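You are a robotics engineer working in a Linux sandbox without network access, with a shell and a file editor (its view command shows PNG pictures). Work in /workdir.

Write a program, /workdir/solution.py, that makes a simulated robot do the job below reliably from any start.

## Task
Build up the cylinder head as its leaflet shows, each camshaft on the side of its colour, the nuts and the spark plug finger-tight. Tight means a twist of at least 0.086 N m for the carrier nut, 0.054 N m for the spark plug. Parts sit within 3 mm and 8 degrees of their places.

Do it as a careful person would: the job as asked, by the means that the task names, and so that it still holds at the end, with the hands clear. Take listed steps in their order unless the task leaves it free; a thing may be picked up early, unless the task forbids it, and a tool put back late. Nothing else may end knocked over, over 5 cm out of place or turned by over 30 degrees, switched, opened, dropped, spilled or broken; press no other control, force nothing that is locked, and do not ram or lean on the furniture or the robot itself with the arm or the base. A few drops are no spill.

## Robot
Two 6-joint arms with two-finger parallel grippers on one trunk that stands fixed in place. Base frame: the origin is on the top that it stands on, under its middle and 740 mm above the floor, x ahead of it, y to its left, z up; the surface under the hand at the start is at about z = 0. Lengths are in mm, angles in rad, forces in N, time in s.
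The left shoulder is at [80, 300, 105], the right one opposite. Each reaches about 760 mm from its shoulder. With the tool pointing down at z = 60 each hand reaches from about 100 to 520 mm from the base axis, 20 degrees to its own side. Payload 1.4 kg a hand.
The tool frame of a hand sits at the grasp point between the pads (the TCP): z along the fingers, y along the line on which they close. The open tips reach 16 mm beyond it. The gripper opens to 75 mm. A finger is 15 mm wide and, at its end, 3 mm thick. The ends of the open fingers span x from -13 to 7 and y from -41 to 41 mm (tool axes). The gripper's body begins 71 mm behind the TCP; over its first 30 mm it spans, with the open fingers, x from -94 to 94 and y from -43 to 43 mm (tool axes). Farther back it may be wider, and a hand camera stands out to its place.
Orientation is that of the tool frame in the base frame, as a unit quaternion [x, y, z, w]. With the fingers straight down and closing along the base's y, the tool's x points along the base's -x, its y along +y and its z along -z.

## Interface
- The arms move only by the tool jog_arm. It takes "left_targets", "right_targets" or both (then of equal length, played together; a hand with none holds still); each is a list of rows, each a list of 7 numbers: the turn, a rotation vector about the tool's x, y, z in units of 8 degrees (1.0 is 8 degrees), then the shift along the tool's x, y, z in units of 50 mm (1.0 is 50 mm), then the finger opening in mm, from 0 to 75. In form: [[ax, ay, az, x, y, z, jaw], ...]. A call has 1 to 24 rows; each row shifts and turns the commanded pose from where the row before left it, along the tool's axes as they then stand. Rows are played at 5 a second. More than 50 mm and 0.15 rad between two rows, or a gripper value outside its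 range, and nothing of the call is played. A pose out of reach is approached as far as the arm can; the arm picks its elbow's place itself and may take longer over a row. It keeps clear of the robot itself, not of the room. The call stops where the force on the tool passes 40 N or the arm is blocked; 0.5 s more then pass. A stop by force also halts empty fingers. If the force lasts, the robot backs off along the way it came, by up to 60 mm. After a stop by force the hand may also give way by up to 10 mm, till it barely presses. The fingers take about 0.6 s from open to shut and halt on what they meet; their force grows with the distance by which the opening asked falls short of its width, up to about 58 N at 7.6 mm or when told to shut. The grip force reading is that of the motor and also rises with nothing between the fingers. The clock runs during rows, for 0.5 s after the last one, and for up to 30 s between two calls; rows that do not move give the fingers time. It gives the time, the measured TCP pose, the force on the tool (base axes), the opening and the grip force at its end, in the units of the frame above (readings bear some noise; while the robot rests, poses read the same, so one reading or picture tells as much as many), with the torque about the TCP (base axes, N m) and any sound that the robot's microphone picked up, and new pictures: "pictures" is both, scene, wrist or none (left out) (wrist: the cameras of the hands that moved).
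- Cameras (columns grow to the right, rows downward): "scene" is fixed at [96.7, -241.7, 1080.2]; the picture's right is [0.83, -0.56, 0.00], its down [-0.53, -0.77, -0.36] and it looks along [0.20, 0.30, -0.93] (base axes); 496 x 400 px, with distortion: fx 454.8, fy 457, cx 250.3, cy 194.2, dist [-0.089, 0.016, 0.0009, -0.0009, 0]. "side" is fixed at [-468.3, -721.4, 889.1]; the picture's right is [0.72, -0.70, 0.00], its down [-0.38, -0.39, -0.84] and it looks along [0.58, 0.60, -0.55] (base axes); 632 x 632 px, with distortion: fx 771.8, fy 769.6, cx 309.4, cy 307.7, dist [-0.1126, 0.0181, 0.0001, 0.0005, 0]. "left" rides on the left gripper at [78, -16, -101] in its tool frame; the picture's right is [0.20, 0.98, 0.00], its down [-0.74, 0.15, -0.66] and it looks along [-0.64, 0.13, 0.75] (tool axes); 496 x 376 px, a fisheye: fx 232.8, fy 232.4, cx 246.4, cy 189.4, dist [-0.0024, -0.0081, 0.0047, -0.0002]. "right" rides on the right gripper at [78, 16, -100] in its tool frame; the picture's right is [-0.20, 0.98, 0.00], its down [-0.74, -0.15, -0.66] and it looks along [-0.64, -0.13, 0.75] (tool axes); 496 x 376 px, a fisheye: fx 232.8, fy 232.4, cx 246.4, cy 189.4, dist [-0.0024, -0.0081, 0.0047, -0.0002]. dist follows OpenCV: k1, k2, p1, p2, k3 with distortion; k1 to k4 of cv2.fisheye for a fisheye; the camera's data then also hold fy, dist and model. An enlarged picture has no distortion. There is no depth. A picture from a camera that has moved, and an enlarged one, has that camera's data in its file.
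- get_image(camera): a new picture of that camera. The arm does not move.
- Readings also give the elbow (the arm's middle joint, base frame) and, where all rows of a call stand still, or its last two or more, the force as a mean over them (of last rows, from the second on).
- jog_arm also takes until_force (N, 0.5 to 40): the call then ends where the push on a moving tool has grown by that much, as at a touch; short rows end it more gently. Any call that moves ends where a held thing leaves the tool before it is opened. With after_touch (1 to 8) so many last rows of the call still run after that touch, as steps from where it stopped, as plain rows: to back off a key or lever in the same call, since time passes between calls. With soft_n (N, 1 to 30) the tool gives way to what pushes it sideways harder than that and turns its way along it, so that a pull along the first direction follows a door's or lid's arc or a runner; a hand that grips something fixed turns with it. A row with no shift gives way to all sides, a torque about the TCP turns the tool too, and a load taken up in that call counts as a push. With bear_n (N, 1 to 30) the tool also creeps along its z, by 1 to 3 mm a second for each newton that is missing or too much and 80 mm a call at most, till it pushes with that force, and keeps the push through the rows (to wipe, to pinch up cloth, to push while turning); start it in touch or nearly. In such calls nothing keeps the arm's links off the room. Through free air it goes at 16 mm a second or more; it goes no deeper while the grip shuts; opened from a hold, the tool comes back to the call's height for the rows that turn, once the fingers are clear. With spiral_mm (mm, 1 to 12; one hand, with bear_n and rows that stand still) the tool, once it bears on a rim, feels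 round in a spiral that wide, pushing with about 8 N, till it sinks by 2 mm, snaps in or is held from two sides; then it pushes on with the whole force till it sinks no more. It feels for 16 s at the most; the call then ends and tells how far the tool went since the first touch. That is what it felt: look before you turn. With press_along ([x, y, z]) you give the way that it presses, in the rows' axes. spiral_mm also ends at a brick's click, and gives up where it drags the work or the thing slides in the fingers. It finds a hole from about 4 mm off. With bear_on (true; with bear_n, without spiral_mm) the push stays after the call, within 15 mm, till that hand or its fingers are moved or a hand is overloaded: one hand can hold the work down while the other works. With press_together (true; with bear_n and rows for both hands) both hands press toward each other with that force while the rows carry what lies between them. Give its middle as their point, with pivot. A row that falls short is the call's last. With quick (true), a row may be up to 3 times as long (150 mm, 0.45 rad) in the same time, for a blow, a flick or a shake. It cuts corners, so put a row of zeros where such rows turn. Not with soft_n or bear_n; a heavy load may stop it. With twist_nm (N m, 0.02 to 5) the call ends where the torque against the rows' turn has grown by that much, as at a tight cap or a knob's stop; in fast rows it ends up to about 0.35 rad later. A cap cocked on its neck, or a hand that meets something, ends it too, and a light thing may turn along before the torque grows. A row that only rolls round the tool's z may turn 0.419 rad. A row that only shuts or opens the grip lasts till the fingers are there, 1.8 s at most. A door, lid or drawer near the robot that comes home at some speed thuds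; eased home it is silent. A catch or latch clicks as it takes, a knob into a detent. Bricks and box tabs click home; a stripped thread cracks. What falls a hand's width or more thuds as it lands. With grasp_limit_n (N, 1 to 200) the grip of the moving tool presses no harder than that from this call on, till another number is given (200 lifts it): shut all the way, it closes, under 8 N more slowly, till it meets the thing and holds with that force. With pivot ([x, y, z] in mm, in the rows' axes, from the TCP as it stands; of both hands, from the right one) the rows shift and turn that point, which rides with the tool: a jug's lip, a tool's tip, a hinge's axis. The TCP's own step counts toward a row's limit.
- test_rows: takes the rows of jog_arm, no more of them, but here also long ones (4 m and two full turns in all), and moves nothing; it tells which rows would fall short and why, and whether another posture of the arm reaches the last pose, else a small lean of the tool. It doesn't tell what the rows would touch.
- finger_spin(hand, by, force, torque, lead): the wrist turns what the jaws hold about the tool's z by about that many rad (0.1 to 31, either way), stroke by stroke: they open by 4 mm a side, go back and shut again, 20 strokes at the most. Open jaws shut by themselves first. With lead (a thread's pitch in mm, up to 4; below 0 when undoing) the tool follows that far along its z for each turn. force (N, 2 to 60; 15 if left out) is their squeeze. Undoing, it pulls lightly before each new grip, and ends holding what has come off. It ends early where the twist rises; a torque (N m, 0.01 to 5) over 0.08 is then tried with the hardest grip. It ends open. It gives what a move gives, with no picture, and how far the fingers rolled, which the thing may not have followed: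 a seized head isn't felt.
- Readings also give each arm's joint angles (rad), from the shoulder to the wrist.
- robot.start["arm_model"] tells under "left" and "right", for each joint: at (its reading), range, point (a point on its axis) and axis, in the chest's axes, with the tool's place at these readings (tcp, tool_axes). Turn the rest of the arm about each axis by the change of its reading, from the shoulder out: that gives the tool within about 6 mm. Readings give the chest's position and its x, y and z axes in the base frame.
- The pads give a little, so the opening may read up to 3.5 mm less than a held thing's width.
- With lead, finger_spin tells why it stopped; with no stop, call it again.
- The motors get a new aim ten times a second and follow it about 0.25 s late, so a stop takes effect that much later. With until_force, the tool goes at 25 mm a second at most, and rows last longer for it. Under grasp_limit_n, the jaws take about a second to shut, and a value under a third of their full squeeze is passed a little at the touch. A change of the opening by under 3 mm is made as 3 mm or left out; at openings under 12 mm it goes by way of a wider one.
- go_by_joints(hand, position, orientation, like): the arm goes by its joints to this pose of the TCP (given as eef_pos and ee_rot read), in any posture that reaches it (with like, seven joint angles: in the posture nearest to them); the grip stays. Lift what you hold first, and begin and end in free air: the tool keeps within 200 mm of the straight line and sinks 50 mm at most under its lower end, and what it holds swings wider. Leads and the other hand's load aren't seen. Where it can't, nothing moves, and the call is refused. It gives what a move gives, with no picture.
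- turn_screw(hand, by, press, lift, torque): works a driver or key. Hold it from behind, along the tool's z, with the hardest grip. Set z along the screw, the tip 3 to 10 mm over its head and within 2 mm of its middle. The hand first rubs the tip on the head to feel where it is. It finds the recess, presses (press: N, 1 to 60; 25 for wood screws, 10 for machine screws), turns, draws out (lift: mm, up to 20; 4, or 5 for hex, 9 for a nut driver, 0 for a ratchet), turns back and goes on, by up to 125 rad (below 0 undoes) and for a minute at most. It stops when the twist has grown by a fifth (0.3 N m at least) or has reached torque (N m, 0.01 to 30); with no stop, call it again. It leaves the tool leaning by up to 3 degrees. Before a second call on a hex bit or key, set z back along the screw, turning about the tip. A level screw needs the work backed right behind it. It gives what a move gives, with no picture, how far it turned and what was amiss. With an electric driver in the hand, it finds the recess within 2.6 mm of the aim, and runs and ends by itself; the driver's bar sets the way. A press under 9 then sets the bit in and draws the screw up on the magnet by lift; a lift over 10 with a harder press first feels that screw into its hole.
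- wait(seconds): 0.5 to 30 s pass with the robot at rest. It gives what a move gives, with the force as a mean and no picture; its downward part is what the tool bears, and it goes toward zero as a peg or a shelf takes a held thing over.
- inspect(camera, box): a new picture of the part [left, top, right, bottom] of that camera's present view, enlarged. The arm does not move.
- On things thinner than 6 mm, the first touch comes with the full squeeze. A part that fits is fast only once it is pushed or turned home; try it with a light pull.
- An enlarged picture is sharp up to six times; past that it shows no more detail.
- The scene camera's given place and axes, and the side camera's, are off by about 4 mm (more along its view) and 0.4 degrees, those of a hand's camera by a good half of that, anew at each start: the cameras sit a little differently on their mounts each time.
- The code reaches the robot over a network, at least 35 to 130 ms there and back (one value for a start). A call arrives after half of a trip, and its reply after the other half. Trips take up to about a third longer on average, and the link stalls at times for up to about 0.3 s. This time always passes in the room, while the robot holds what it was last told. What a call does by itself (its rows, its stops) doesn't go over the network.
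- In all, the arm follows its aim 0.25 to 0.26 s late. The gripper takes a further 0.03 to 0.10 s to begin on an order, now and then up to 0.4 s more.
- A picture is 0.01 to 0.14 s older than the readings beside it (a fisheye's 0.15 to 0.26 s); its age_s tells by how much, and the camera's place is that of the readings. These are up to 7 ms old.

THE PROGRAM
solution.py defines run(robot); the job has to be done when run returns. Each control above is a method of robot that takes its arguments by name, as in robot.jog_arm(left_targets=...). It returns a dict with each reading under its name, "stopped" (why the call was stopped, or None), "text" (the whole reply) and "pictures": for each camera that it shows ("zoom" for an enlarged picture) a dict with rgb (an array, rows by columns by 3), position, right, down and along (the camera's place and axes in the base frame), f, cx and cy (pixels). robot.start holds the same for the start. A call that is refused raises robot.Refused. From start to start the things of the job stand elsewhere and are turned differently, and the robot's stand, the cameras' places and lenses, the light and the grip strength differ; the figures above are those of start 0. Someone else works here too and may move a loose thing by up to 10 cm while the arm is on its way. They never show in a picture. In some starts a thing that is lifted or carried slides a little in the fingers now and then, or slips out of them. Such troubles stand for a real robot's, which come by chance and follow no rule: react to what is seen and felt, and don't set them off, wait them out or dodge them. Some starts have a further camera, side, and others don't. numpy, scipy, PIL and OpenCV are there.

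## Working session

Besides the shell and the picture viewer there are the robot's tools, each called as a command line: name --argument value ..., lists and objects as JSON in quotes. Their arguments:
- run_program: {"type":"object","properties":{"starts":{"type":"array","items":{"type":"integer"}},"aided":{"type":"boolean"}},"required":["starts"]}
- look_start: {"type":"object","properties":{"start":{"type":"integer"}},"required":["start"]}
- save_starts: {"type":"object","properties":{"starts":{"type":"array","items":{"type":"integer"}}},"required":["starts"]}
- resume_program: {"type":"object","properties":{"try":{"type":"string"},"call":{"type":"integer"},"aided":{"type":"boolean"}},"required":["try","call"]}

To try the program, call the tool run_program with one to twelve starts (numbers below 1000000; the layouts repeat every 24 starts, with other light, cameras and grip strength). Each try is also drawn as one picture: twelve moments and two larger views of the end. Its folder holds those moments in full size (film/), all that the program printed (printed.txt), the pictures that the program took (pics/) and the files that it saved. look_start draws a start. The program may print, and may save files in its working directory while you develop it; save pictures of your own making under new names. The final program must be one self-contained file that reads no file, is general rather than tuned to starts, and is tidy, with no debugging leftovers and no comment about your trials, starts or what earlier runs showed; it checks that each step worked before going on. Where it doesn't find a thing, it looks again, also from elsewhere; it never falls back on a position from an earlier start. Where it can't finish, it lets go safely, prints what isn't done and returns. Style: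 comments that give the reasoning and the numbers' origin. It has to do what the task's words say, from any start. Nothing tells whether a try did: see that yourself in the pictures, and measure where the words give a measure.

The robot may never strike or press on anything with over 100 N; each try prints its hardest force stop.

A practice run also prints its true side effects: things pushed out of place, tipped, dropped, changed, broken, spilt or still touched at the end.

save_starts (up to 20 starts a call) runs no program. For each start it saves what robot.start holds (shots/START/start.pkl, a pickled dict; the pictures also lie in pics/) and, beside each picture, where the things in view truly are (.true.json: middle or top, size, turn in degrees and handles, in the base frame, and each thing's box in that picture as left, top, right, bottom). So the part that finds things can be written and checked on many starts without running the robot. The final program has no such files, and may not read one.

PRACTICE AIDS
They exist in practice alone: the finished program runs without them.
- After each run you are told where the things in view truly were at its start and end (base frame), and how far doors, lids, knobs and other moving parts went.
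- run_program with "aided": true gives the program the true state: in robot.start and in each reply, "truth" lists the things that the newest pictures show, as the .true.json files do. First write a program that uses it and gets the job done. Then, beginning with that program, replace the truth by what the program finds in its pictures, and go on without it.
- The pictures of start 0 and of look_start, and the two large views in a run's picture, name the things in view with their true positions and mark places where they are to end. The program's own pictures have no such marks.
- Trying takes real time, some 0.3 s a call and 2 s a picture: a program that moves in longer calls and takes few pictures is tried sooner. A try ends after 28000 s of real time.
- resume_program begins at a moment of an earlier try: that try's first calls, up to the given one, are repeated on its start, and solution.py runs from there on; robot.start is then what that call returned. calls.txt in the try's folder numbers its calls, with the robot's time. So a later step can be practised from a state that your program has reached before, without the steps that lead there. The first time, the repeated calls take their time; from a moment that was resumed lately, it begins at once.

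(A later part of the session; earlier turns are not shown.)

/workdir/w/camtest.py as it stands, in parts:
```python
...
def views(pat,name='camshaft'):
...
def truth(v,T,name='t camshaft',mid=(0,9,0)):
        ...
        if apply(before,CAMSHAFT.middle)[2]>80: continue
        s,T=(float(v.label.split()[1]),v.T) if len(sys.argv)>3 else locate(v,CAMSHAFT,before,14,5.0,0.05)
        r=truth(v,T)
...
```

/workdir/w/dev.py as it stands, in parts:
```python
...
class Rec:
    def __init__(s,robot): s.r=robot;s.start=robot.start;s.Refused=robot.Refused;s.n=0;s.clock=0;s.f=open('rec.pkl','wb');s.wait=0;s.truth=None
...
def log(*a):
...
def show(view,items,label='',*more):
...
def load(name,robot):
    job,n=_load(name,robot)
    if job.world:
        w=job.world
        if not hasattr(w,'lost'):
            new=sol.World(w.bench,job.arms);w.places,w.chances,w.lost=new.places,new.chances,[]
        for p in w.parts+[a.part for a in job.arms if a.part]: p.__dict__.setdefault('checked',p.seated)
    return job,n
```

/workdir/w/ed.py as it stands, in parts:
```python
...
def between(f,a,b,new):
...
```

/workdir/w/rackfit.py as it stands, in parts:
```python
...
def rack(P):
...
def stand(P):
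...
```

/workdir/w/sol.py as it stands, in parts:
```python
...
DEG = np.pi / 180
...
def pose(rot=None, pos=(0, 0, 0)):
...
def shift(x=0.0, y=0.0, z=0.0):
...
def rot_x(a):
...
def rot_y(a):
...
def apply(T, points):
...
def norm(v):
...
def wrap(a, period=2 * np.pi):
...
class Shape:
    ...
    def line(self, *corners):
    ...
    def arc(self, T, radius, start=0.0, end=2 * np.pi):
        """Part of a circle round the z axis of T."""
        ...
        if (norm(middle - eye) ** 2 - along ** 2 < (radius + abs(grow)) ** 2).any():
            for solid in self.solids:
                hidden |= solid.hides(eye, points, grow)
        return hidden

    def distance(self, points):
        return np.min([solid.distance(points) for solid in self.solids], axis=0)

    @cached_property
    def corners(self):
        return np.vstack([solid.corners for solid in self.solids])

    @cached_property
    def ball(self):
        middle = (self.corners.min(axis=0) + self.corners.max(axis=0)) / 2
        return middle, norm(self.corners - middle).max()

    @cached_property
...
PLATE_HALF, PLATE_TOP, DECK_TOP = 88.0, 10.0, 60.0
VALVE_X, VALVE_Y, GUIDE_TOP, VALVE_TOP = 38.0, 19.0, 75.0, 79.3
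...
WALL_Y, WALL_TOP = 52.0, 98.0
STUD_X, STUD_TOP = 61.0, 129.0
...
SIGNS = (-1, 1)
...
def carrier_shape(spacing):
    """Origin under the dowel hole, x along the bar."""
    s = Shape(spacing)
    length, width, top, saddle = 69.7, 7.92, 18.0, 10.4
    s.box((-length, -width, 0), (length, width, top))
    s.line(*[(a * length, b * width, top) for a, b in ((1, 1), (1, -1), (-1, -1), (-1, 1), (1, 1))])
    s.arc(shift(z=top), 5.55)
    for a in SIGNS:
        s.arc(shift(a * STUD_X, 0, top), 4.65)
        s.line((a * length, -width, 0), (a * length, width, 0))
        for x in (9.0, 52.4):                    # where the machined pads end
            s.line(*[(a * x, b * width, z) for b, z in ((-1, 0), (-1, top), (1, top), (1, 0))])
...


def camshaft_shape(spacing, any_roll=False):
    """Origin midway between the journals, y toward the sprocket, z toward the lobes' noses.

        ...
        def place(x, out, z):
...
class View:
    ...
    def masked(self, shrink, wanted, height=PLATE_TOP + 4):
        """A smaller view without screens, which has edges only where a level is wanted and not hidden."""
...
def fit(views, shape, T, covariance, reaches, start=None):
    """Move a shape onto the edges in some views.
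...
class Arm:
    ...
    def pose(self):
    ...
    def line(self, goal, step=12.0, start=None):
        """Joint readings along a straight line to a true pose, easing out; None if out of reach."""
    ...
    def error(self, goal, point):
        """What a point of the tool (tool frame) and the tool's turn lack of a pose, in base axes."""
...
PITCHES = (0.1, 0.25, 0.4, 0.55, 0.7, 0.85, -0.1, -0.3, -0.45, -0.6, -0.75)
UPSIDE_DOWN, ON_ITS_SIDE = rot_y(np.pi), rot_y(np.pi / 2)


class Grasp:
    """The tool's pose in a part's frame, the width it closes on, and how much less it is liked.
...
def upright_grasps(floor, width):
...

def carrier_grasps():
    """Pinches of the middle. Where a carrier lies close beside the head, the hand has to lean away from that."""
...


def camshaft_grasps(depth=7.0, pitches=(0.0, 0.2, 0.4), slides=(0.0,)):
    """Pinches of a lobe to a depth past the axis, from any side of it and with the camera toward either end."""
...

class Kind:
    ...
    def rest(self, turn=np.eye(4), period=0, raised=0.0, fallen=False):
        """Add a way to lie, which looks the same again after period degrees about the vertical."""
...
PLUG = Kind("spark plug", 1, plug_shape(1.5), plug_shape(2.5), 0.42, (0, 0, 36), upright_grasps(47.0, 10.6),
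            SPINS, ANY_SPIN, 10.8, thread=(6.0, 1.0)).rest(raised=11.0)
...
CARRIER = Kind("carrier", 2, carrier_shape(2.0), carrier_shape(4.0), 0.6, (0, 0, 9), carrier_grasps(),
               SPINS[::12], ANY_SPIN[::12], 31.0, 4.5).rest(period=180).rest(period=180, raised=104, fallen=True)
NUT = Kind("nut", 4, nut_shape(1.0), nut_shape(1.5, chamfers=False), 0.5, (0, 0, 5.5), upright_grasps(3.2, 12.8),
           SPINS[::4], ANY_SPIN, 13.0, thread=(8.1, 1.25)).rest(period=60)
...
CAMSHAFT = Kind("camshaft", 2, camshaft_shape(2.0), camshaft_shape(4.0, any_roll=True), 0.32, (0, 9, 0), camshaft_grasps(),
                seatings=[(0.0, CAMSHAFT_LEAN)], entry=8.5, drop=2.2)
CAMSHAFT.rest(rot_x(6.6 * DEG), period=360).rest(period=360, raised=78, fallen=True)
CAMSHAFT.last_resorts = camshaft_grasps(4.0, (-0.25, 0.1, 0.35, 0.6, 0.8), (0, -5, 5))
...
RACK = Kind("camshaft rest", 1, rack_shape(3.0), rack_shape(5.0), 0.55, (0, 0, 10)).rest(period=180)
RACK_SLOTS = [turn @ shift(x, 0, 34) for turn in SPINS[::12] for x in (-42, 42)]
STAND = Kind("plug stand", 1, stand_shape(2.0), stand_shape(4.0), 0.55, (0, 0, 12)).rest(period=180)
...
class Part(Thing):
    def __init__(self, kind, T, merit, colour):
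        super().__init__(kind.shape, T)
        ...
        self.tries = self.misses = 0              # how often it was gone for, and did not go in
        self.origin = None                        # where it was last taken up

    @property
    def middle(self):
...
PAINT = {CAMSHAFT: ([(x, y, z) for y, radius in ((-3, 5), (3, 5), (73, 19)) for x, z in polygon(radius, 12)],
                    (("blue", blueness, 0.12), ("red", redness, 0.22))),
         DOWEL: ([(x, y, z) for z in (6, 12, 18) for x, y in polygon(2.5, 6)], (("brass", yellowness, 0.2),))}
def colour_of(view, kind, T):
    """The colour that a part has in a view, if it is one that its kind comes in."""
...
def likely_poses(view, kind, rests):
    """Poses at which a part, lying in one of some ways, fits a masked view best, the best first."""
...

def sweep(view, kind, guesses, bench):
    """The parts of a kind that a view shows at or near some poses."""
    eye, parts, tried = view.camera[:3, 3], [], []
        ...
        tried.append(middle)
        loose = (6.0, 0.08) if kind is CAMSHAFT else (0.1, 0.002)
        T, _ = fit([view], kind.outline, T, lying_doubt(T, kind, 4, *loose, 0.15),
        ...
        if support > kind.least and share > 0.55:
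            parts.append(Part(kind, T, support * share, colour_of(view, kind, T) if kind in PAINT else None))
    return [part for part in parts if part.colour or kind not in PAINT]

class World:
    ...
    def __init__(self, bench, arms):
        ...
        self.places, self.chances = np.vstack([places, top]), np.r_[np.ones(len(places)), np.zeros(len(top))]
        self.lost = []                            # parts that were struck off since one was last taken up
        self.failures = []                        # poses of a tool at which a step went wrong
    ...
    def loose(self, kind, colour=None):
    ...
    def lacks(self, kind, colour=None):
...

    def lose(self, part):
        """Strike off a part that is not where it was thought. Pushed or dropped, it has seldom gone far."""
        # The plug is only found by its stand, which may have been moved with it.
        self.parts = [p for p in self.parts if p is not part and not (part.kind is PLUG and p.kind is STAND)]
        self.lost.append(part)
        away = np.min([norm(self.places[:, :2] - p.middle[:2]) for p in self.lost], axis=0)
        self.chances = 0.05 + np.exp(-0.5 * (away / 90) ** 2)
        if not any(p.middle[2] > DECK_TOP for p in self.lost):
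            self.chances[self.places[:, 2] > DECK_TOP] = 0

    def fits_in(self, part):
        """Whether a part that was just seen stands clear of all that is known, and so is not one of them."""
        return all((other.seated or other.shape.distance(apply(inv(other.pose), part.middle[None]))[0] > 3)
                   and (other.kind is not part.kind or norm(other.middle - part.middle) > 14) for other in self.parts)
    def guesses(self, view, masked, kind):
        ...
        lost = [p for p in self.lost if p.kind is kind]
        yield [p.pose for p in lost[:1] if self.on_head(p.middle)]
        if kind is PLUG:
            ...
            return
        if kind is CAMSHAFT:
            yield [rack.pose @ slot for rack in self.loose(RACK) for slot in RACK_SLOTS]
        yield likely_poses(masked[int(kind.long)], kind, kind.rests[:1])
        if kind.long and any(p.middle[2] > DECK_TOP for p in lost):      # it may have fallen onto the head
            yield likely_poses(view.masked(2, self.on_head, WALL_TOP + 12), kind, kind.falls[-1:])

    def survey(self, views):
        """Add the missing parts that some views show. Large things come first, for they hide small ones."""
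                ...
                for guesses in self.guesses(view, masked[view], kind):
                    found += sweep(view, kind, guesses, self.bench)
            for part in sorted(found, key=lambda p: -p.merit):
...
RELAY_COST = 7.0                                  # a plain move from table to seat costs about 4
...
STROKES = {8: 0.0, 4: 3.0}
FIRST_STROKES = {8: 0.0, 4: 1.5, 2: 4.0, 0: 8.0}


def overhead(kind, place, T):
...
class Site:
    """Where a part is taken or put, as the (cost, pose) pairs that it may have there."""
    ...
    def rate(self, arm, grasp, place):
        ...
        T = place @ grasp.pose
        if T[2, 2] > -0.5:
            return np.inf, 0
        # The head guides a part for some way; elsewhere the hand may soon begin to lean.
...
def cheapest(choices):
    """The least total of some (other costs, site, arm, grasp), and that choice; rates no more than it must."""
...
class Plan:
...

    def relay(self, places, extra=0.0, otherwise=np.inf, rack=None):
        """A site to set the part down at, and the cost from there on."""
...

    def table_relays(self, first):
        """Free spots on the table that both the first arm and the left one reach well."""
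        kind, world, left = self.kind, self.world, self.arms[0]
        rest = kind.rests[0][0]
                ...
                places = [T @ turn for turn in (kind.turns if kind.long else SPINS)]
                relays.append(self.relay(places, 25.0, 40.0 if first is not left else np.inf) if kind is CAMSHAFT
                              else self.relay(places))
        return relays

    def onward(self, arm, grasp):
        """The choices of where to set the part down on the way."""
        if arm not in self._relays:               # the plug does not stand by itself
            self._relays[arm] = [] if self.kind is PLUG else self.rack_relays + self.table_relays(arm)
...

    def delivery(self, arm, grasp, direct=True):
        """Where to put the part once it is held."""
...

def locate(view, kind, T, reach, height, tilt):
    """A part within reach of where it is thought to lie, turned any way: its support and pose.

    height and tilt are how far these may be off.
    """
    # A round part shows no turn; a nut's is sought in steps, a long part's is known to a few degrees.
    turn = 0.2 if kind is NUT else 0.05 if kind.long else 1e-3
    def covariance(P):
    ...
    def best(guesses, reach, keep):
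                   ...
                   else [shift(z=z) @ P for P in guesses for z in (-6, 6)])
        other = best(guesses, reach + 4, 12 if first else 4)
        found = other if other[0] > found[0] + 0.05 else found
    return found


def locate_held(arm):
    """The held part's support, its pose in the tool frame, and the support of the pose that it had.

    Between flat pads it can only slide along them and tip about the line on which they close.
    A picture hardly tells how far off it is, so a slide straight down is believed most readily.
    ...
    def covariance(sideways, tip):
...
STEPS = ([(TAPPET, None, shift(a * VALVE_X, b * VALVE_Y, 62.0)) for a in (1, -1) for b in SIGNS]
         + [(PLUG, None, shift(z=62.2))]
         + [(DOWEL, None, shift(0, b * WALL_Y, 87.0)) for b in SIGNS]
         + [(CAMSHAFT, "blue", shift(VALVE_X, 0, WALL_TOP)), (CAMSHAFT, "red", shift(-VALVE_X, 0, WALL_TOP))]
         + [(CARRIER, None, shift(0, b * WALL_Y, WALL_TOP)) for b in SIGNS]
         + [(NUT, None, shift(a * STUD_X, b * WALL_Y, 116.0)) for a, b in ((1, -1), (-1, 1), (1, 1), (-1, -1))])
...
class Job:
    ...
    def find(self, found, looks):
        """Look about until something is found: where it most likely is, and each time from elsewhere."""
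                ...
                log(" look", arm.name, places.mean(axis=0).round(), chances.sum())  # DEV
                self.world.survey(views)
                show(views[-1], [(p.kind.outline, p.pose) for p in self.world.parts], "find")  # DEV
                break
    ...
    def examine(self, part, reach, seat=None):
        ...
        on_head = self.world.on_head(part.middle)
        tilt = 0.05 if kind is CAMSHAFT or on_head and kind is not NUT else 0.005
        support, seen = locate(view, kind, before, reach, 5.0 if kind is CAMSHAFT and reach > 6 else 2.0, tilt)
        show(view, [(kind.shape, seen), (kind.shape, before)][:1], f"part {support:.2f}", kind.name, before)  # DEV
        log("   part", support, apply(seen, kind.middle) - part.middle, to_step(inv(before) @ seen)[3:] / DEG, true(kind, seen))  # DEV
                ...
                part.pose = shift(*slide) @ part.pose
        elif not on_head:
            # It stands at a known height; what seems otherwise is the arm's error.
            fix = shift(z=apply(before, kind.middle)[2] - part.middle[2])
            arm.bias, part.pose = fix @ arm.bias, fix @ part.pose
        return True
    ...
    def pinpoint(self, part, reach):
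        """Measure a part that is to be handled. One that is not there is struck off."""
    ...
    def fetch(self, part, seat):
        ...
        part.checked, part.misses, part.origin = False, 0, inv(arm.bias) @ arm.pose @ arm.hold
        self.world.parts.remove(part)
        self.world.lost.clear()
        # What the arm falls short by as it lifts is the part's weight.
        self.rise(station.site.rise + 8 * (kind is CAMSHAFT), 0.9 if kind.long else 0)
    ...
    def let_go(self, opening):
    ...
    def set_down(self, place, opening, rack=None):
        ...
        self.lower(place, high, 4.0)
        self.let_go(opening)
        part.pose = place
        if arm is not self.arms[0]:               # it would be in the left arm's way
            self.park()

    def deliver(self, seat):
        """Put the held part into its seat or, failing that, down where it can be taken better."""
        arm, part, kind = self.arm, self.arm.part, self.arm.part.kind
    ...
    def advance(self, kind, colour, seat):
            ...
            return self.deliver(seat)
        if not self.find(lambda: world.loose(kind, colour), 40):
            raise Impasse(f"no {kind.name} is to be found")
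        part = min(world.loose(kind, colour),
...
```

View /tmp/m.png

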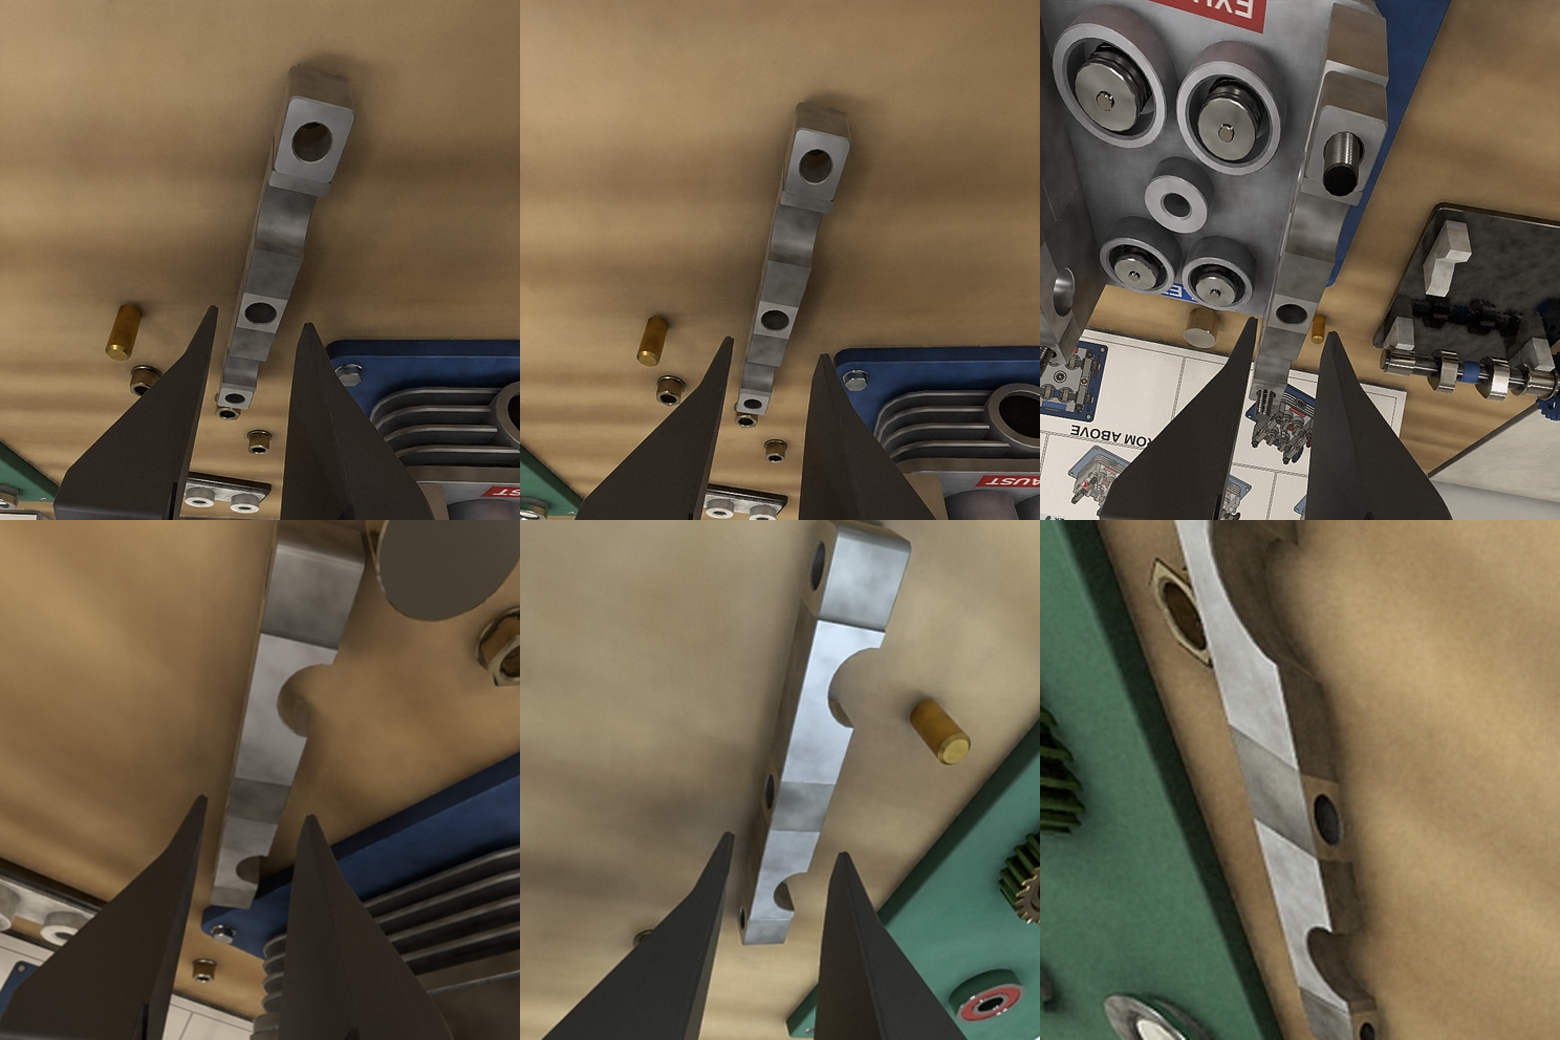

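```bash
cd /workdir/w; ./E <<'EOF'
between('25','''    s.arc(shift(z=top), 5.55)''','def camshaft_shape','''    for z in (0, top):
        for x, radius in ((-STUD_X, 4.65), (0, 5.55), (STUD_X, 4.65)):
            s.arc(shift(x, 0, z), radius)
    for a in SIGNS:
        for x in (VALVE_X - saddle, VALVE_X + saddle, length):
            s.line((a * x, -width, 0), (a * x, width, 0))
        for x in (9.0, 52.4):                    # where the machined pads end
            s.line(*[(a * x, b * width, z) for b, z in ((-1, 0), (-1, top), (1, top), (1, 0), (-1, 0))])
        for y in (-width, width):
            s.arc(shift(a * VALVE_X, y) @ rot_x(np.pi / 2), saddle, 0, np.pi)
            s.line((a * length, y, 0), (a * (VALVE_X + saddle), y, 0))
            s.line((0, y, 0), (a * (VALVE_X - saddle), y, 0))
    return s


''')
sub('55','''UPSIDE_DOWN, ON_ITS_SIDE = rot_y(np.pi), rot_y(np.pi / 2)
''','')
between('55','def carrier_grasps','def camshaft_grasps','''def rolled(degrees, height=9.0):
    """A carrier's turn about its length, which is a bar 18 mm square."""
    return shift(z=height) @ rot_x(degrees * DEG) @ shift(z=-height)


def carrier_grasps():
    """Pinches of the middle, from any face. One that has fallen over is held high, to leave room to topple it.

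    Where a carrier lies close beside the head, the hand has to lean away from that.
    """
    grasps = upright_grasps(4.0, 18.0)
    for face in (0, 90, 180, -90):
        for plain in upright_grasps(10.0 if face else 8.0, 18.0):
            square = Grasp(rolled(face) @ plain.pose, 18.0, plain.cost)
            grasps += [square] * bool(face)
            grasps += [Grasp(rolled(face) @ rolled(roll, 13) @ plain.pose, 18.0, plain.cost + 2 + abs(roll) / 5, square)
                       for roll in (15, -15, 25, -25)]
    return grasps


''')
sub('55','''.rest(period=180).rest(period=180, raised=104, fallen=True)''','''.rest(period=180)
CARRIER.rest(rolled(90), 360, 1.1, fallen=True).rest(rolled(180), 180, fallen=True)''')
sub('55','''CAMSHAFT.rest(rot_x(6.6 * DEG), period=360).rest(period=360, raised=78, fallen=True)''','''CAMSHAFT.rest(rot_x(6.6 * DEG), period=360)''')
sub('55','''        self.origin = None                        # where it was last taken up
''','''        self.origin = None                        # where it was last taken up
        self.askew = kind is CAMSHAFT             # whether it may lie any way, not just flat on the table
''')
# planning
sub('70','''        if T[2, 2] > -0.5:
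''','''        if T[2, 2] > -0.42:                       # past 65 degrees the hand's body would meet the table
''')
sub('70','''FIRST_STROKES = {8: 0.0, 4: 1.5, 2: 4.0, 0: 8.0}
''','''FIRST_STROKES = {8: 0.0, 4: 1.5, 2: 4.0, 0: 8.0}
TOPPLE = 30.0                                     # a square bar let go so many degrees off a face falls onto it
''')
between('70','    def relay(self','    @cached_property\n    def rack_relays','''    def relay(self, places, extra=0.0, otherwise=np.inf, rack=None, put=None):
        """A site to set the part down at, and the cost from there on. put are its poses as it is let go, if others."""
        again = Site(self.world, self.part, [(0.0, T) for T in places], True)
        onward = cheapest([(cost, again, arm, grasp) for cost, arm, grasp in self.last_grasps])[0]
        site = Site(self.world, self.part, [(0.0, T) for T in put or places], False)
        site.rack = rack
        return RELAY_COST + extra + min(onward, otherwise), site

''')
sub('70','''    def table_relays(self, first):
        """Free spots on the table that both the first arm and the left one reach well."""
''','''    def table_relays(self, first, topples):
        """Free spots on the table that both the first arm and the left one reach well.

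        A carrier that has fallen over is stood on one edge there, to topple a quarter turn nearer upright.
        """
''')
sub('70','''                relays.append(self.relay(places, 25.0, 40.0 if first is not left else np.inf) if kind is CAMSHAFT
                              else self.relay(places))
''','''                if kind is CAMSHAFT:
                    relays.append(self.relay(places, 25.0, 40.0 if first is not left else np.inf))
                else:
                    # On its edge its middle is 3.3 mm higher, and the lower finger needs some room to open.
                    tipped = [shift(z=6) @ P @ rolled(side * (90 * topples - 90 + TOPPLE)) for P in places for side in SIGNS]
                    relays.append(self.relay(places, put=topples and tipped))
''')
between('70','        if arm not in self._relays','    def delivery','''        toward = grasp.closed.pose[:3, 2]
        topples = round(abs(math.atan2(toward[1], -toward[2])) / (90 * DEG)) if self.kind is CARRIER else 0
        if (arm, topples) not in self._relays:    # the plug does not stand by itself
            self._relays[arm, topples] = [] if self.kind is PLUG else self.rack_relays + self.table_relays(arm, topples)
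        return [(cost, site, arm, grasp.closed) for cost, site in self._relays[arm, topples] if cost < np.inf]

''')
sub('80','''        self.let_go(opening)
        part.pose = place
''','''        self.let_go(opening)
        part.pose = place
        if part.kind is CARRIER:                  # one that was let go on an edge has fallen flat
            roll = wrap(math.atan2(place[2, 1], place[2, 2]) / DEG, 90)
            part.pose = place @ rolled(-roll)
            part.pose[2, 3] += 9 - part.middle[2]
''')
# world
between('65','    def lose(self','    def fits_in','''    def lose(self, part):
        """Strike off a part that is not where it was thought. Pushed or dropped, it has seldom gone far."""
        # The plug is only found by its stand, which may have been moved with it.
        self.parts = [p for p in self.parts if p is not part and not (part.kind is PLUG and p.kind is STAND)]
        if not self.lost:
            self.chances = 0.05 * (self.places[:, 2] < DECK_TOP)
        near = np.exp(-0.5 * (norm(self.places[:, :2] - part.middle[:2]) / 90) ** 2)
        near *= self.places[:, 2] < part.middle[2] + DECK_TOP
        # A place where it was sought in vain before counts for less each time.
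        self.chances = np.maximum(self.chances, near * 0.5 ** sum(norm(p.middle - part.middle) < 40 for p in self.lost))
        self.lost.append(part)

''')
sub('65','''# parts that were struck off since one was last taken up''','''# parts that were struck off, of kinds that are still lacking''')
between('65','''        yield [p.pose for p in lost[:1]''','    def survey(','''        high = any(p.middle[2] > DECK_TOP for p in lost)      # it may have fallen onto the head
        if high:
            yield [lost[0].pose] + [self.head @ seat for other, _, seat in STEPS if other is kind]
        if kind is PLUG:
            # From above it is just some rings; but it can only stand in one of the stand's bosses.
            # A stand that is partly hidden may have been placed a boss too far.
            yield [stand.pose @ shift(x, 0, 11) for stand in self.loose(STAND) for x in (0, -38, 38, -76, 76)]
            return
        if kind is CAMSHAFT:
            yield [rack.pose @ slot for rack in self.loose(RACK) for slot in RACK_SLOTS]
        rests = kind.rests + kind.falls * bool(lost)
        yield likely_poses(masked[int(kind.long)], kind, rests)
        if kind.long and high:
            yield likely_poses(view.masked(2, self.on_head, WALL_TOP + 12), kind,
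                               [(shift(z=WALL_TOP - 8) @ T, period) for T, period in rests])

''')
sub('65','''sweep(view, kind, guesses, self.bench)''','''sweep(view, kind, guesses, self.bench, kind.long and any(p.kind is kind for p in self.lost))''')
sub('60','''def sweep(view, kind, guesses, bench):
    """The parts of a kind that a view shows at or near some poses."""''','''def sweep(view, kind, guesses, bench, fallen):
    """The parts of a kind that a view shows at or near some poses. A fallen one may lean on something."""''')
sub('60','''(6.0, 0.08) if kind is CAMSHAFT else (0.1, 0.002)''','''(6.0, 0.08) if kind is CAMSHAFT or fallen else (0.1, 0.002)''')
sub('60','''colour_of(view, kind, T) if kind in PAINT else None))
''','''colour_of(view, kind, T) if kind in PAINT else None, fallen))
''')
sub('55','''def __init__(self, kind, T, merit, colour):''','''def __init__(self, kind, T, merit, colour, fallen):''')
sub('55','''self.askew = kind is CAMSHAFT             #''','''self.askew = fallen or kind is CAMSHAFT   #''')
# close looks
sub('75','''        found = other if other[0] > found[0] + 0.05 else found
    return found
''','''        found = other if other[0] > found[0] + 0.05 else found
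    if kind is CARRIER and askew:                 # it looks much the same on any of its faces
        poses = [found[1] @ rolled(face) for face in (90, 180, -90)]
        poses = [fit([view], kind.shape, P, covariance(P), (2, 1.5, 1, 0.6, 0.4, 0.3))[0] for P in poses]
        log("   faces", found[0], [round(view.support(kind.shape, P)[0], 2) for P in poses])  # DEV
        found = max([found] + [(view.support(kind.shape, P)[0], P) for P in poses], key=lambda f: f[0])
    return found
''')
sub('75','''def locate(view, kind, T, reach, height, tilt):
    """A part within reach of where it is thought to lie, turned any way: its support and pose.

    height and tilt are how far these may be off.
    """
''','''def locate(view, kind, T, reach, askew, on_head):
    """A part within reach of where it is thought to lie, turned any way: its support and pose."""
    height = 5.0 if askew and reach > 6 else 2.0
    tilt = 0.05 if askew or on_head and kind is not NUT else 0.005
''')
sub('75','''        other = best(guesses, reach + 4, 12 if first else 4)
''','''        if first and kind is CARRIER and askew:
            guesses += [P @ rolled(face) for P in guesses for face in (90, -90)]
        other = best(guesses, reach + 4, 12 if first else 4)
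''')
sub('80','''        tilt = 0.05 if kind is CAMSHAFT or on_head and kind is not NUT else 0.005
        support, seen = locate(view, kind, before, reach, 5.0 if kind is CAMSHAFT and reach > 6 else 2.0, tilt)
''','''        support, seen = locate(view, kind, before, reach, part.askew, on_head)
''')
sub('80','''        elif not on_head:
            # It stands at a known height; what seems otherwise is the arm's error.
            fix = shift(z=apply(before, kind.middle)[2] - part.middle[2])
''','''        elif not (on_head or part.askew and (abs(seen[2, 0]) > 2.5 * DEG or part.middle[2] > 16)):
            # It stands at a known height; what seems otherwise is the arm's error.
            fix = shift(z=(kind.middle if part.askew else apply(before, kind.middle))[2] - part.middle[2])
''')
sub('80','''        self.world.parts.remove(part)
        self.world.lost.clear()
''','''        self.world.lost = [p for p in self.world.lost if self.world.lacks(p.kind)]
        self.world.parts.remove(part)
''')
sub('80','''                self.world.survey(views)
                show(''','''                known = list(self.world.parts)
                self.world.survey(views)
                # From afar, any long edge may pass for a part that lies askew.
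                for part in [p for p in self.world.parts if p not in known and p.kind.long and self.world.lost]:
                    with suppress(Trouble):
                        self.pinpoint(part, 14)
                show(''')
sub('80','''        if not self.find(lambda: world.loose(kind, colour), 40):
''','''        # A part that has just gone missing is sought first, for it may lie in the way, or in the seat.
        if world.lost and not world.lost[-1].sought:
            self.find(lambda: not world.lacks(kind), 8)
            for part in world.lost:
                part.sought = True
        if not self.find(lambda: world.loose(kind, colour), 40):
''')
sub('55','''        self.origin = None  ''','''        self.sought = False                       # since it was struck off
        self.origin = None  ''')
EOF
sed -i 's/locate(v,CAMSHAFT,before,14,5.0,0.05)/locate(v,CAMSHAFT,before,14,True,False)/' camtest.py
sed -i "s/p.__dict__.setdefault('checked',p.seated)/p.__dict__.setdefault('checked',p.seated);p.__dict__.setdefault('askew',p.kind is sol.CAMSHAFT);p.__dict__.setdefault('sought',False)/" dev.py
cat > cartest.py <<'EOF'
from camtest import *
part,n=int(sys.argv[1]),int(sys.argv[2]);L=[]
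sol.log=lambda *a:L.append(a)
seen={};k=bad=0;marg=[]
for i,v in enumerate(views('/workdir/runs/040_*/dbg/*.pkl','carrier')):
    before=v.more[1];r=truth(v,before,'cam carrier',(0,0,9))
    if r is None or norm(r[0])>25: continue
    key=(v.file[18:25],r[1]);seen[key]=seen.get(key,0)+1
    if seen[key]>(5 if r[1] else 3) or i%n!=part: continue
    s,T=locate(v,CARRIER,before,14,True,False);r=truth(v,T,'cam carrier',(0,0,9));k+=1
    f=sorted([L[-1][1]]+L[-1][2]);wrong=abs(r[1]-r[2])>7 or norm(r[0])>9;bad+=wrong
    if wrong or r[1] or f[-1]-f[-2]<0.06: print(v.file[18:-4],round(s,2),'margin',round(f[-1]-f[-2],2),r[0].round(),r[1],round(r[2]),'WRONG'*int(wrong))
print(k,bad)
EOF
(python cartest.py 0 2 > /tmp/a 2>&1 & python cartest.py 1 2 > /tmp/b 2>&1; wait; cat /tmp/a /tmp/b)
```

```text
start13/dbg/0064 0.64 margin 0.01 [0. 3. 0.] 0 1 
start14/dbg/0083 0.81 margin 0.06 [4. 1. 5.] 0 2 
start14/dbg/0138 0.79 margin 0.04 [1. 1. 1.] 180 179 
start14/dbg/0161 0.84 margin 0.06 [-0.  1.  1.] 180 180 
start15/dbg/0089 0.73 margin 0.03 [ 0.  3. -4.] 0 1 
start17/dbg/0057 0.79 margin 0.05 [-2. -2.  1.] 0 3 
start17/dbg/0147 0.8 margin 0.11 [-3. -4.  3.] 90 93 
start17/dbg/0402 0.75 margin 0.05 [ 0. -1.  4.] 90 92 
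start19/dbg/0090 0.77 margin 0.06 [-4.  2. -2.] 0 3 
start20/dbg/0133 0.77 margin 0.06 [ 1. -1.  1.] 180 179 
start20/dbg/0164 0.79 margin 0.07 [-0. -0.  0.] 180 179 
start21/dbg/0110 0.79 margin 0.04 [ 1. -3.  0.] 0 1 
start22/dbg/0090 0.73 margin 0.05 [ 4.  2. -7.] 0 2 
start23/dbg/0553 0.74 margin 0.2 [ 1.  4. -3.] 90 90 
26 0
start14/dbg/0135 0.81 margin 0.08 [-0.  1. -2.] 180 179 
start14/dbg/0159 0.79 margin 0.09 [-0.  1. -1.] 180 179 
start14/dbg/0192 0.81 margin 0.03 [ 1. -0. -1.] 180 178 
start17/dbg/0144 0.78 margin 0.02 [-3. -3.  4.] 90 92 
start17/dbg/0265 0.84 margin 0.12 [-3. -4.  4.] 90 93 
start17/dbg/0466 0.85 margin 0.11 [-2. -3.  3.] 90 92 
start20/dbg/0061 0.84 margin 0.09 [3. 2. 0.] 0 7 WRONG
start20/dbg/0135 0.79 margin 0.06 [ 1. -1. -0.] 180 179 
start21/dbg/0148 0.83 margin 0.04 [ 1. -0. -2.] 0 1 
start23/dbg/0238 0.87 margin 0.13 [-5.  2.  2.] 90 95 
25 1
```

```bash
cd /workdir; ls; wc -l src/*.py; cat build.sh; cat w/dev.py; cat w/E
```

```text
build.sh
pics
runs
shots
solution.py
src
start0
w
    12 src/00_head.py
    77 src/10_geometry.py
   158 src/20_shape.py
   204 src/25_models.py
   251 src/30_view.py
   334 src/40_arm.py
   133 src/45_space.py
    54 src/50_calibrate.py
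   134 src/55_kinds.py
   218 src/60_survey.py
   129 src/65_world.py
   261 src/70_plan.py
   109 src/75_closeup.py
   620 src/80_job.py
  2694 total
#!/bin/bash
cd /workdir; cat src/*.py > w/sol.py; grep -v '# DEV$' w/sol.py > w/final.py
"""development wrapper: logging, overlays, snapshots"""
import sys,pickle,time,os,io,re,glob,traceback
sys.path.insert(0,'/workdir/w')
os.environ.setdefault('OMP_NUM_THREADS','1')
import numpy as np,cv2,viz,sol
cv2.setNumThreads(1)
np.set_printoptions(precision=1,suppress=True,linewidth=200)
class Rec:
    def __init__(s,robot): s.r=robot;s.start=robot.start;s.Refused=robot.Refused;s.n=0;s.clock=0;s.f=open('rec.pkl','wb');s.wait=0;s.truth=None
    def __getattr__(s,name):
        def call(**k):
            if _D.get('at') and s.n-_D['at']>LIMIT and name=='test_rows' and not J[0].arm.part: _D['at']=0;raise sol.Impasse('limit')
            s.n+=1;t=time.time();cut=name=='jog_arm' and inject(k)
            try:
                r=getattr(s.r,name)(**k)
                if cut: r=dict(r);r['stopped']='the held thing left the tool (injected)'
            except s.r.Refused as e: log('REFUSED',name,str(e)[:200]);raise
            s.wait+=time.time()-t;s.clock=r.get('clock',s.clock)
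            pickle.dump((s.n,name,k,{a:b for a,b in r.items() if a!='pictures'}),s.f);s.f.flush()
            if r.get('truth'): s.truth=r['truth'];J[0] and note(s.truth)
            if r.get('stopped') : log('STOPPED',r['stopped'])
            if name!='test_rows':
                for l in r['text'].split('\n'):
                    if re.search('sound|hear|thud|click|crack|reach|short',l): log('TEXT',l[:200])
            return r
        return call
DROP={};_D={'part':None,'left':0,'done':set()}
def inject(k):
    """practice only: open the jaws part way through a carry"""
    job=J[0];arm=job and job.arm
    if not arm or not arm.part or arm.part.kind.name not in DROP: return False
    key=(arm.part.kind.name,_D.get('step',len(job.done)))
    if key in _D['done']: return False
    if _D['part']!=key:
        rng=np.random.default_rng([number(),SEED,key[1]]);_D['part']=key;_D['left']=rng.uniform(*DROP[key[0]])
    name=arm.name+'_targets';rows=k[name]
    for j,row in enumerate(rows):
        _D['left']-=50*np.linalg.norm(row[3:6])
        if _D['left']<0:
            _D['done'].add(key);_D['at']=R[0].n;more=rows[j+1:j+2]
            k[name]=(rows[:j+1]+[[*r[:6],60.] for r in more]+[[0]*6+[60.]]*2+[[0]*6+[0.]]*2)[-24:] if j<19 else rows[:j-4]+[[0]*6+[60.]]*2+[[0]*6+[0.]]*2
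            log('INJECT',key,arm.pose[:3,3]);return True
    return False
SEED=0;LIMIT=1e9
R=[None];N=[0];F=[None];T0=time.time()
def fmt(a): return f'{a:.2f}' if isinstance(a,(float,np.floating)) else re.sub(r'\s+',' ',str(a)).replace('[ ','[') if not isinstance(a,str) else a
def log(*a):
    if a[0]=='  paint': return
    if F[0] is None: F[0]=open('log.txt','w')
    F[0].write(f'{R[0].n if R[0] else 0} '+' '.join(map(fmt,a))+'\n');F[0].flush()
def show(view,items,label='',*more):
    os.makedirs('dbg',exist_ok=True);n=R[0].n
    cv2.imwrite(f'dbg/{n:04d}_{label.split()[0]}.jpg',viz.draw(view,items,1.2,f'{n} {label}'),[1,85])
    pickle.dump((dict(rgb=cv2.imencode('.png',view.rgb)[1],f=view.f,cx=view.centre[0],cy=view.centre[1]),view.camera,[T for _,T in items],label,more,[(shname(sh),T) for sh,T in view.screens if shname(sh)],R[0].truth,J[0].world.head),open(f'dbg/{n:04d}.pkl','wb')) if KEEP and label.split()[0] in KEEP else None
KEEP=()
def shname(sh):
    if sh is sol.HEAD: return 'HEAD'
    for k in sol.KINDS:
        if sh is k.shape: return k.name
    for a in J[0].arms:
        if sh is sol.hand_shape(round(a.gap)): return round(a.gap)
def getview(f):
    pic,cam,Ts,label,more,scr,truth,head=pickle.load(open(f,'rb'));pic['rgb']=cv2.imdecode(pic['rgb'],1)
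    K={k.name:k.shape for k in sol.KINDS};K['HEAD']=sol.HEAD
    v=sol.View(pic,cam,[(K[n] if isinstance(n,str) else sol.hand_shape(n),T) for n,T in scr])
    v.T,v.label,v.more,v.truth,v.head,v.file=Ts[0],label,more,truth,head,f
    return v
NAMES={'tappet':('bucket tappet',(0,0,11)),'spark plug':('spark plug',(0,0,36.5)),'dowel':('dowel pin',(0,0,12)),'carrier':('cam carrier',(0,0,9)),'nut':('carrier nut',(0,0,5.5)),'camshaft':('t camshaft',(0,9,0))}
J=[None]
def true(kind,T):
    """true less believed middle, both relative to the head, and true/believed tilt"""
    t=R[0].truth
    if not t: return ''
    t=t['things'] if isinstance(t,dict) else t
    if kind.name not in NAMES: return ''
    name,mid=NAMES[kind.name];head=J[0].world.head
    real=min([(365,80),(365,130),(365,380)],key=lambda h:sol.norm(h-head[:2,3]))
    if sol.norm(real-head[:2,3])>30: real=head[:2,3]
    p=sol.apply(sol.inv(head)@T,mid);c=[x for x in t if name in x['name']]
    if not c: return 'T?'
    x=min(c,key=lambda x:sol.norm(np.array(x['centre'])-(*real,0)-p));q=np.array(x['centre'])-(*real,0)
    return f"| T {fmt(q)} off {fmt((q-p).round(1))} tilt {x['tilt']}/{np.degrees(np.arccos(min(1,T[2,2]))):.0f}"
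sol.true=true
def stuck(arm,goal,space):
    os.makedirs('snap',exist_ok=True);J[0].stuck=(arm,goal,space)
    for a in J[0].arms: a.reply={k:v for k,v in a.reply.items() if k!='pictures'}
    dump(J[0],f'snap/stuck{R[0].n}.pkl');del J[0].stuck
sol.stuck=stuck
sol.log,sol.show=log,show
def table(robot):
    t={'robot':robot}
    for k in sol.KINDS: t[k.name]=k;t[k.name+'.shape']=k.shape
    return t
def dump(job,name):
    ids={id(v):k for k,v in table(job.robot).items()};ids.update({id(s):('step',i) for i,s in enumerate(sol.STEPS)})
    class P(pickle.Pickler):
        def persistent_id(s,o): return ids.get(id(o))
    with open(name,'wb') as f: P(f).dump((job,job.robot.n))
def load(name,robot):
    t=table(robot)
    class U(pickle.Unpickler):
        def persistent_load(s,k): return sol.STEPS[k[1]] if isinstance(k,tuple) else t[k]
    job,n=U(open(name,'rb')).load()
    if job.world: job.world.__dict__.setdefault('failures',[])
    return job,n
def snap(job):
    os.makedirs('snap',exist_ok=True)
    for a in job.arms: a.reply={k:v for k,v in a.reply.items() if k!='pictures'}
    dump(job,f'snap/{job.robot.n}.pkl');log('SNAP',f'clock {job.robot.clock:.0f} real {time.time()-T0:.0f} cpu {time.process_time():.0f}')
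def start(robot,resume=None):
    r=R[0]=Rec(robot)
    if not resume:
        pickle.dump(robot.start,open('start.pkl','wb'));return sol.Job(r)
    run=os.path.dirname(os.path.dirname(resume));r.start=pickle.load(open(run+'/start.pkl','rb'));pickle.dump(r.start,open('start.pkl','wb'))
    job,r.n=load(resume,r);return job
LAST={}
def note(t):
    t=t['things'] if isinstance(t,dict) else t
    for x in t:
        if 'cam carrier' in x['name'] and _D.get('at') and not any(a.part for a in J[0].arms) and (key:=(*x['centre'],x['tilt'])) not in _D['done']: _D['done'].add(key);log('    TRUEC',x['centre'],x['yaw'],x['tilt'])
        if 't camshaft' in x['name']:
            v=(x['tilt'],)
            if LAST.get(x['name'],(0,))!=v and x['centre'][2]<100 and x['centre'][2]>96 and not any(a.part and a.part.kind is sol.CAMSHAFT for a in J[0].arms): log('    TRUE',x['name'][:4],x['centre'],x['tilt']);LAST[x['name']]=v
def final(): return str(LAST)
def number(): return int(re.search(r'start(\d+)',os.getcwd())[1])
def main(robot,resume=None,steps=15,only=None,drop={},seed=0,keep=(),limit=1e9):
    global SEED,KEEP,LIMIT
    LIMIT=limit
    DROP.update(drop);SEED=seed;KEEP=keep or KEEP
    job=J[0]=start(robot,resume)
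    try:
        if not resume:
            job.begin();snap(job)
            import dettest;log('SURVEY',dettest.compare(job.world,number()))
        for k in only or ():
            _D['step']=k;_D['at']=0
            try: job.install(sol.STEPS[k])
            except sol.Impasse as e:
                log('IMPASSE',str(e));print('IMPASSE',k,str(e)[:80]);_D['at']=0;job.persist(job.leave,4)
                if str(e)!='limit': break
                job.world.parts=[p for p in job.world.parts if not (p.kind is sol.STEPS[k][0] and p.tries and not p.seated)]
            snap(job)
        while len(job.done)<steps and not only:
            job.install(sol.STEPS[len(job.done)]);snap(job)
        msg='END ok'
    except Exception as e: msg='END FAIL '+(str(e) if isinstance(e,(sol.Trouble,sol.Impasse)) else traceback.format_exc()[-700:])
    if steps==15: log('LEAVE',job.persist(job.leave,4))
    log('FINAL',final());log(msg);print(msg,len(job.done),f'calls {job.robot.n} real {time.time()-T0:.0f} cpu {time.process_time():.0f}')
_load=load
def load(name,robot):
    job,n=_load(name,robot)
    if job.world:
        w=job.world
        if not hasattr(w,'lost'):
            new=sol.World(w.bench,job.arms);w.places,w.chances,w.lost=new.places,new.chances,[]
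        for p in w.parts+[a.part for a in job.arms if a.part]: p.__dict__.setdefault('checked',p.seated);p.__dict__.setdefault('askew',p.kind is sol.CAMSHAFT);p.__dict__.setdefault('sought',False)
    return job,n
#!/bin/bash
# run an edit script from stdin, then rebuild
cd /workdir/w; { echo "from ed import *"; cat; } > /tmp/e.py; PYTHONPATH=. python /tmp/e.py && ../build.sh && python -c "import dev"
```

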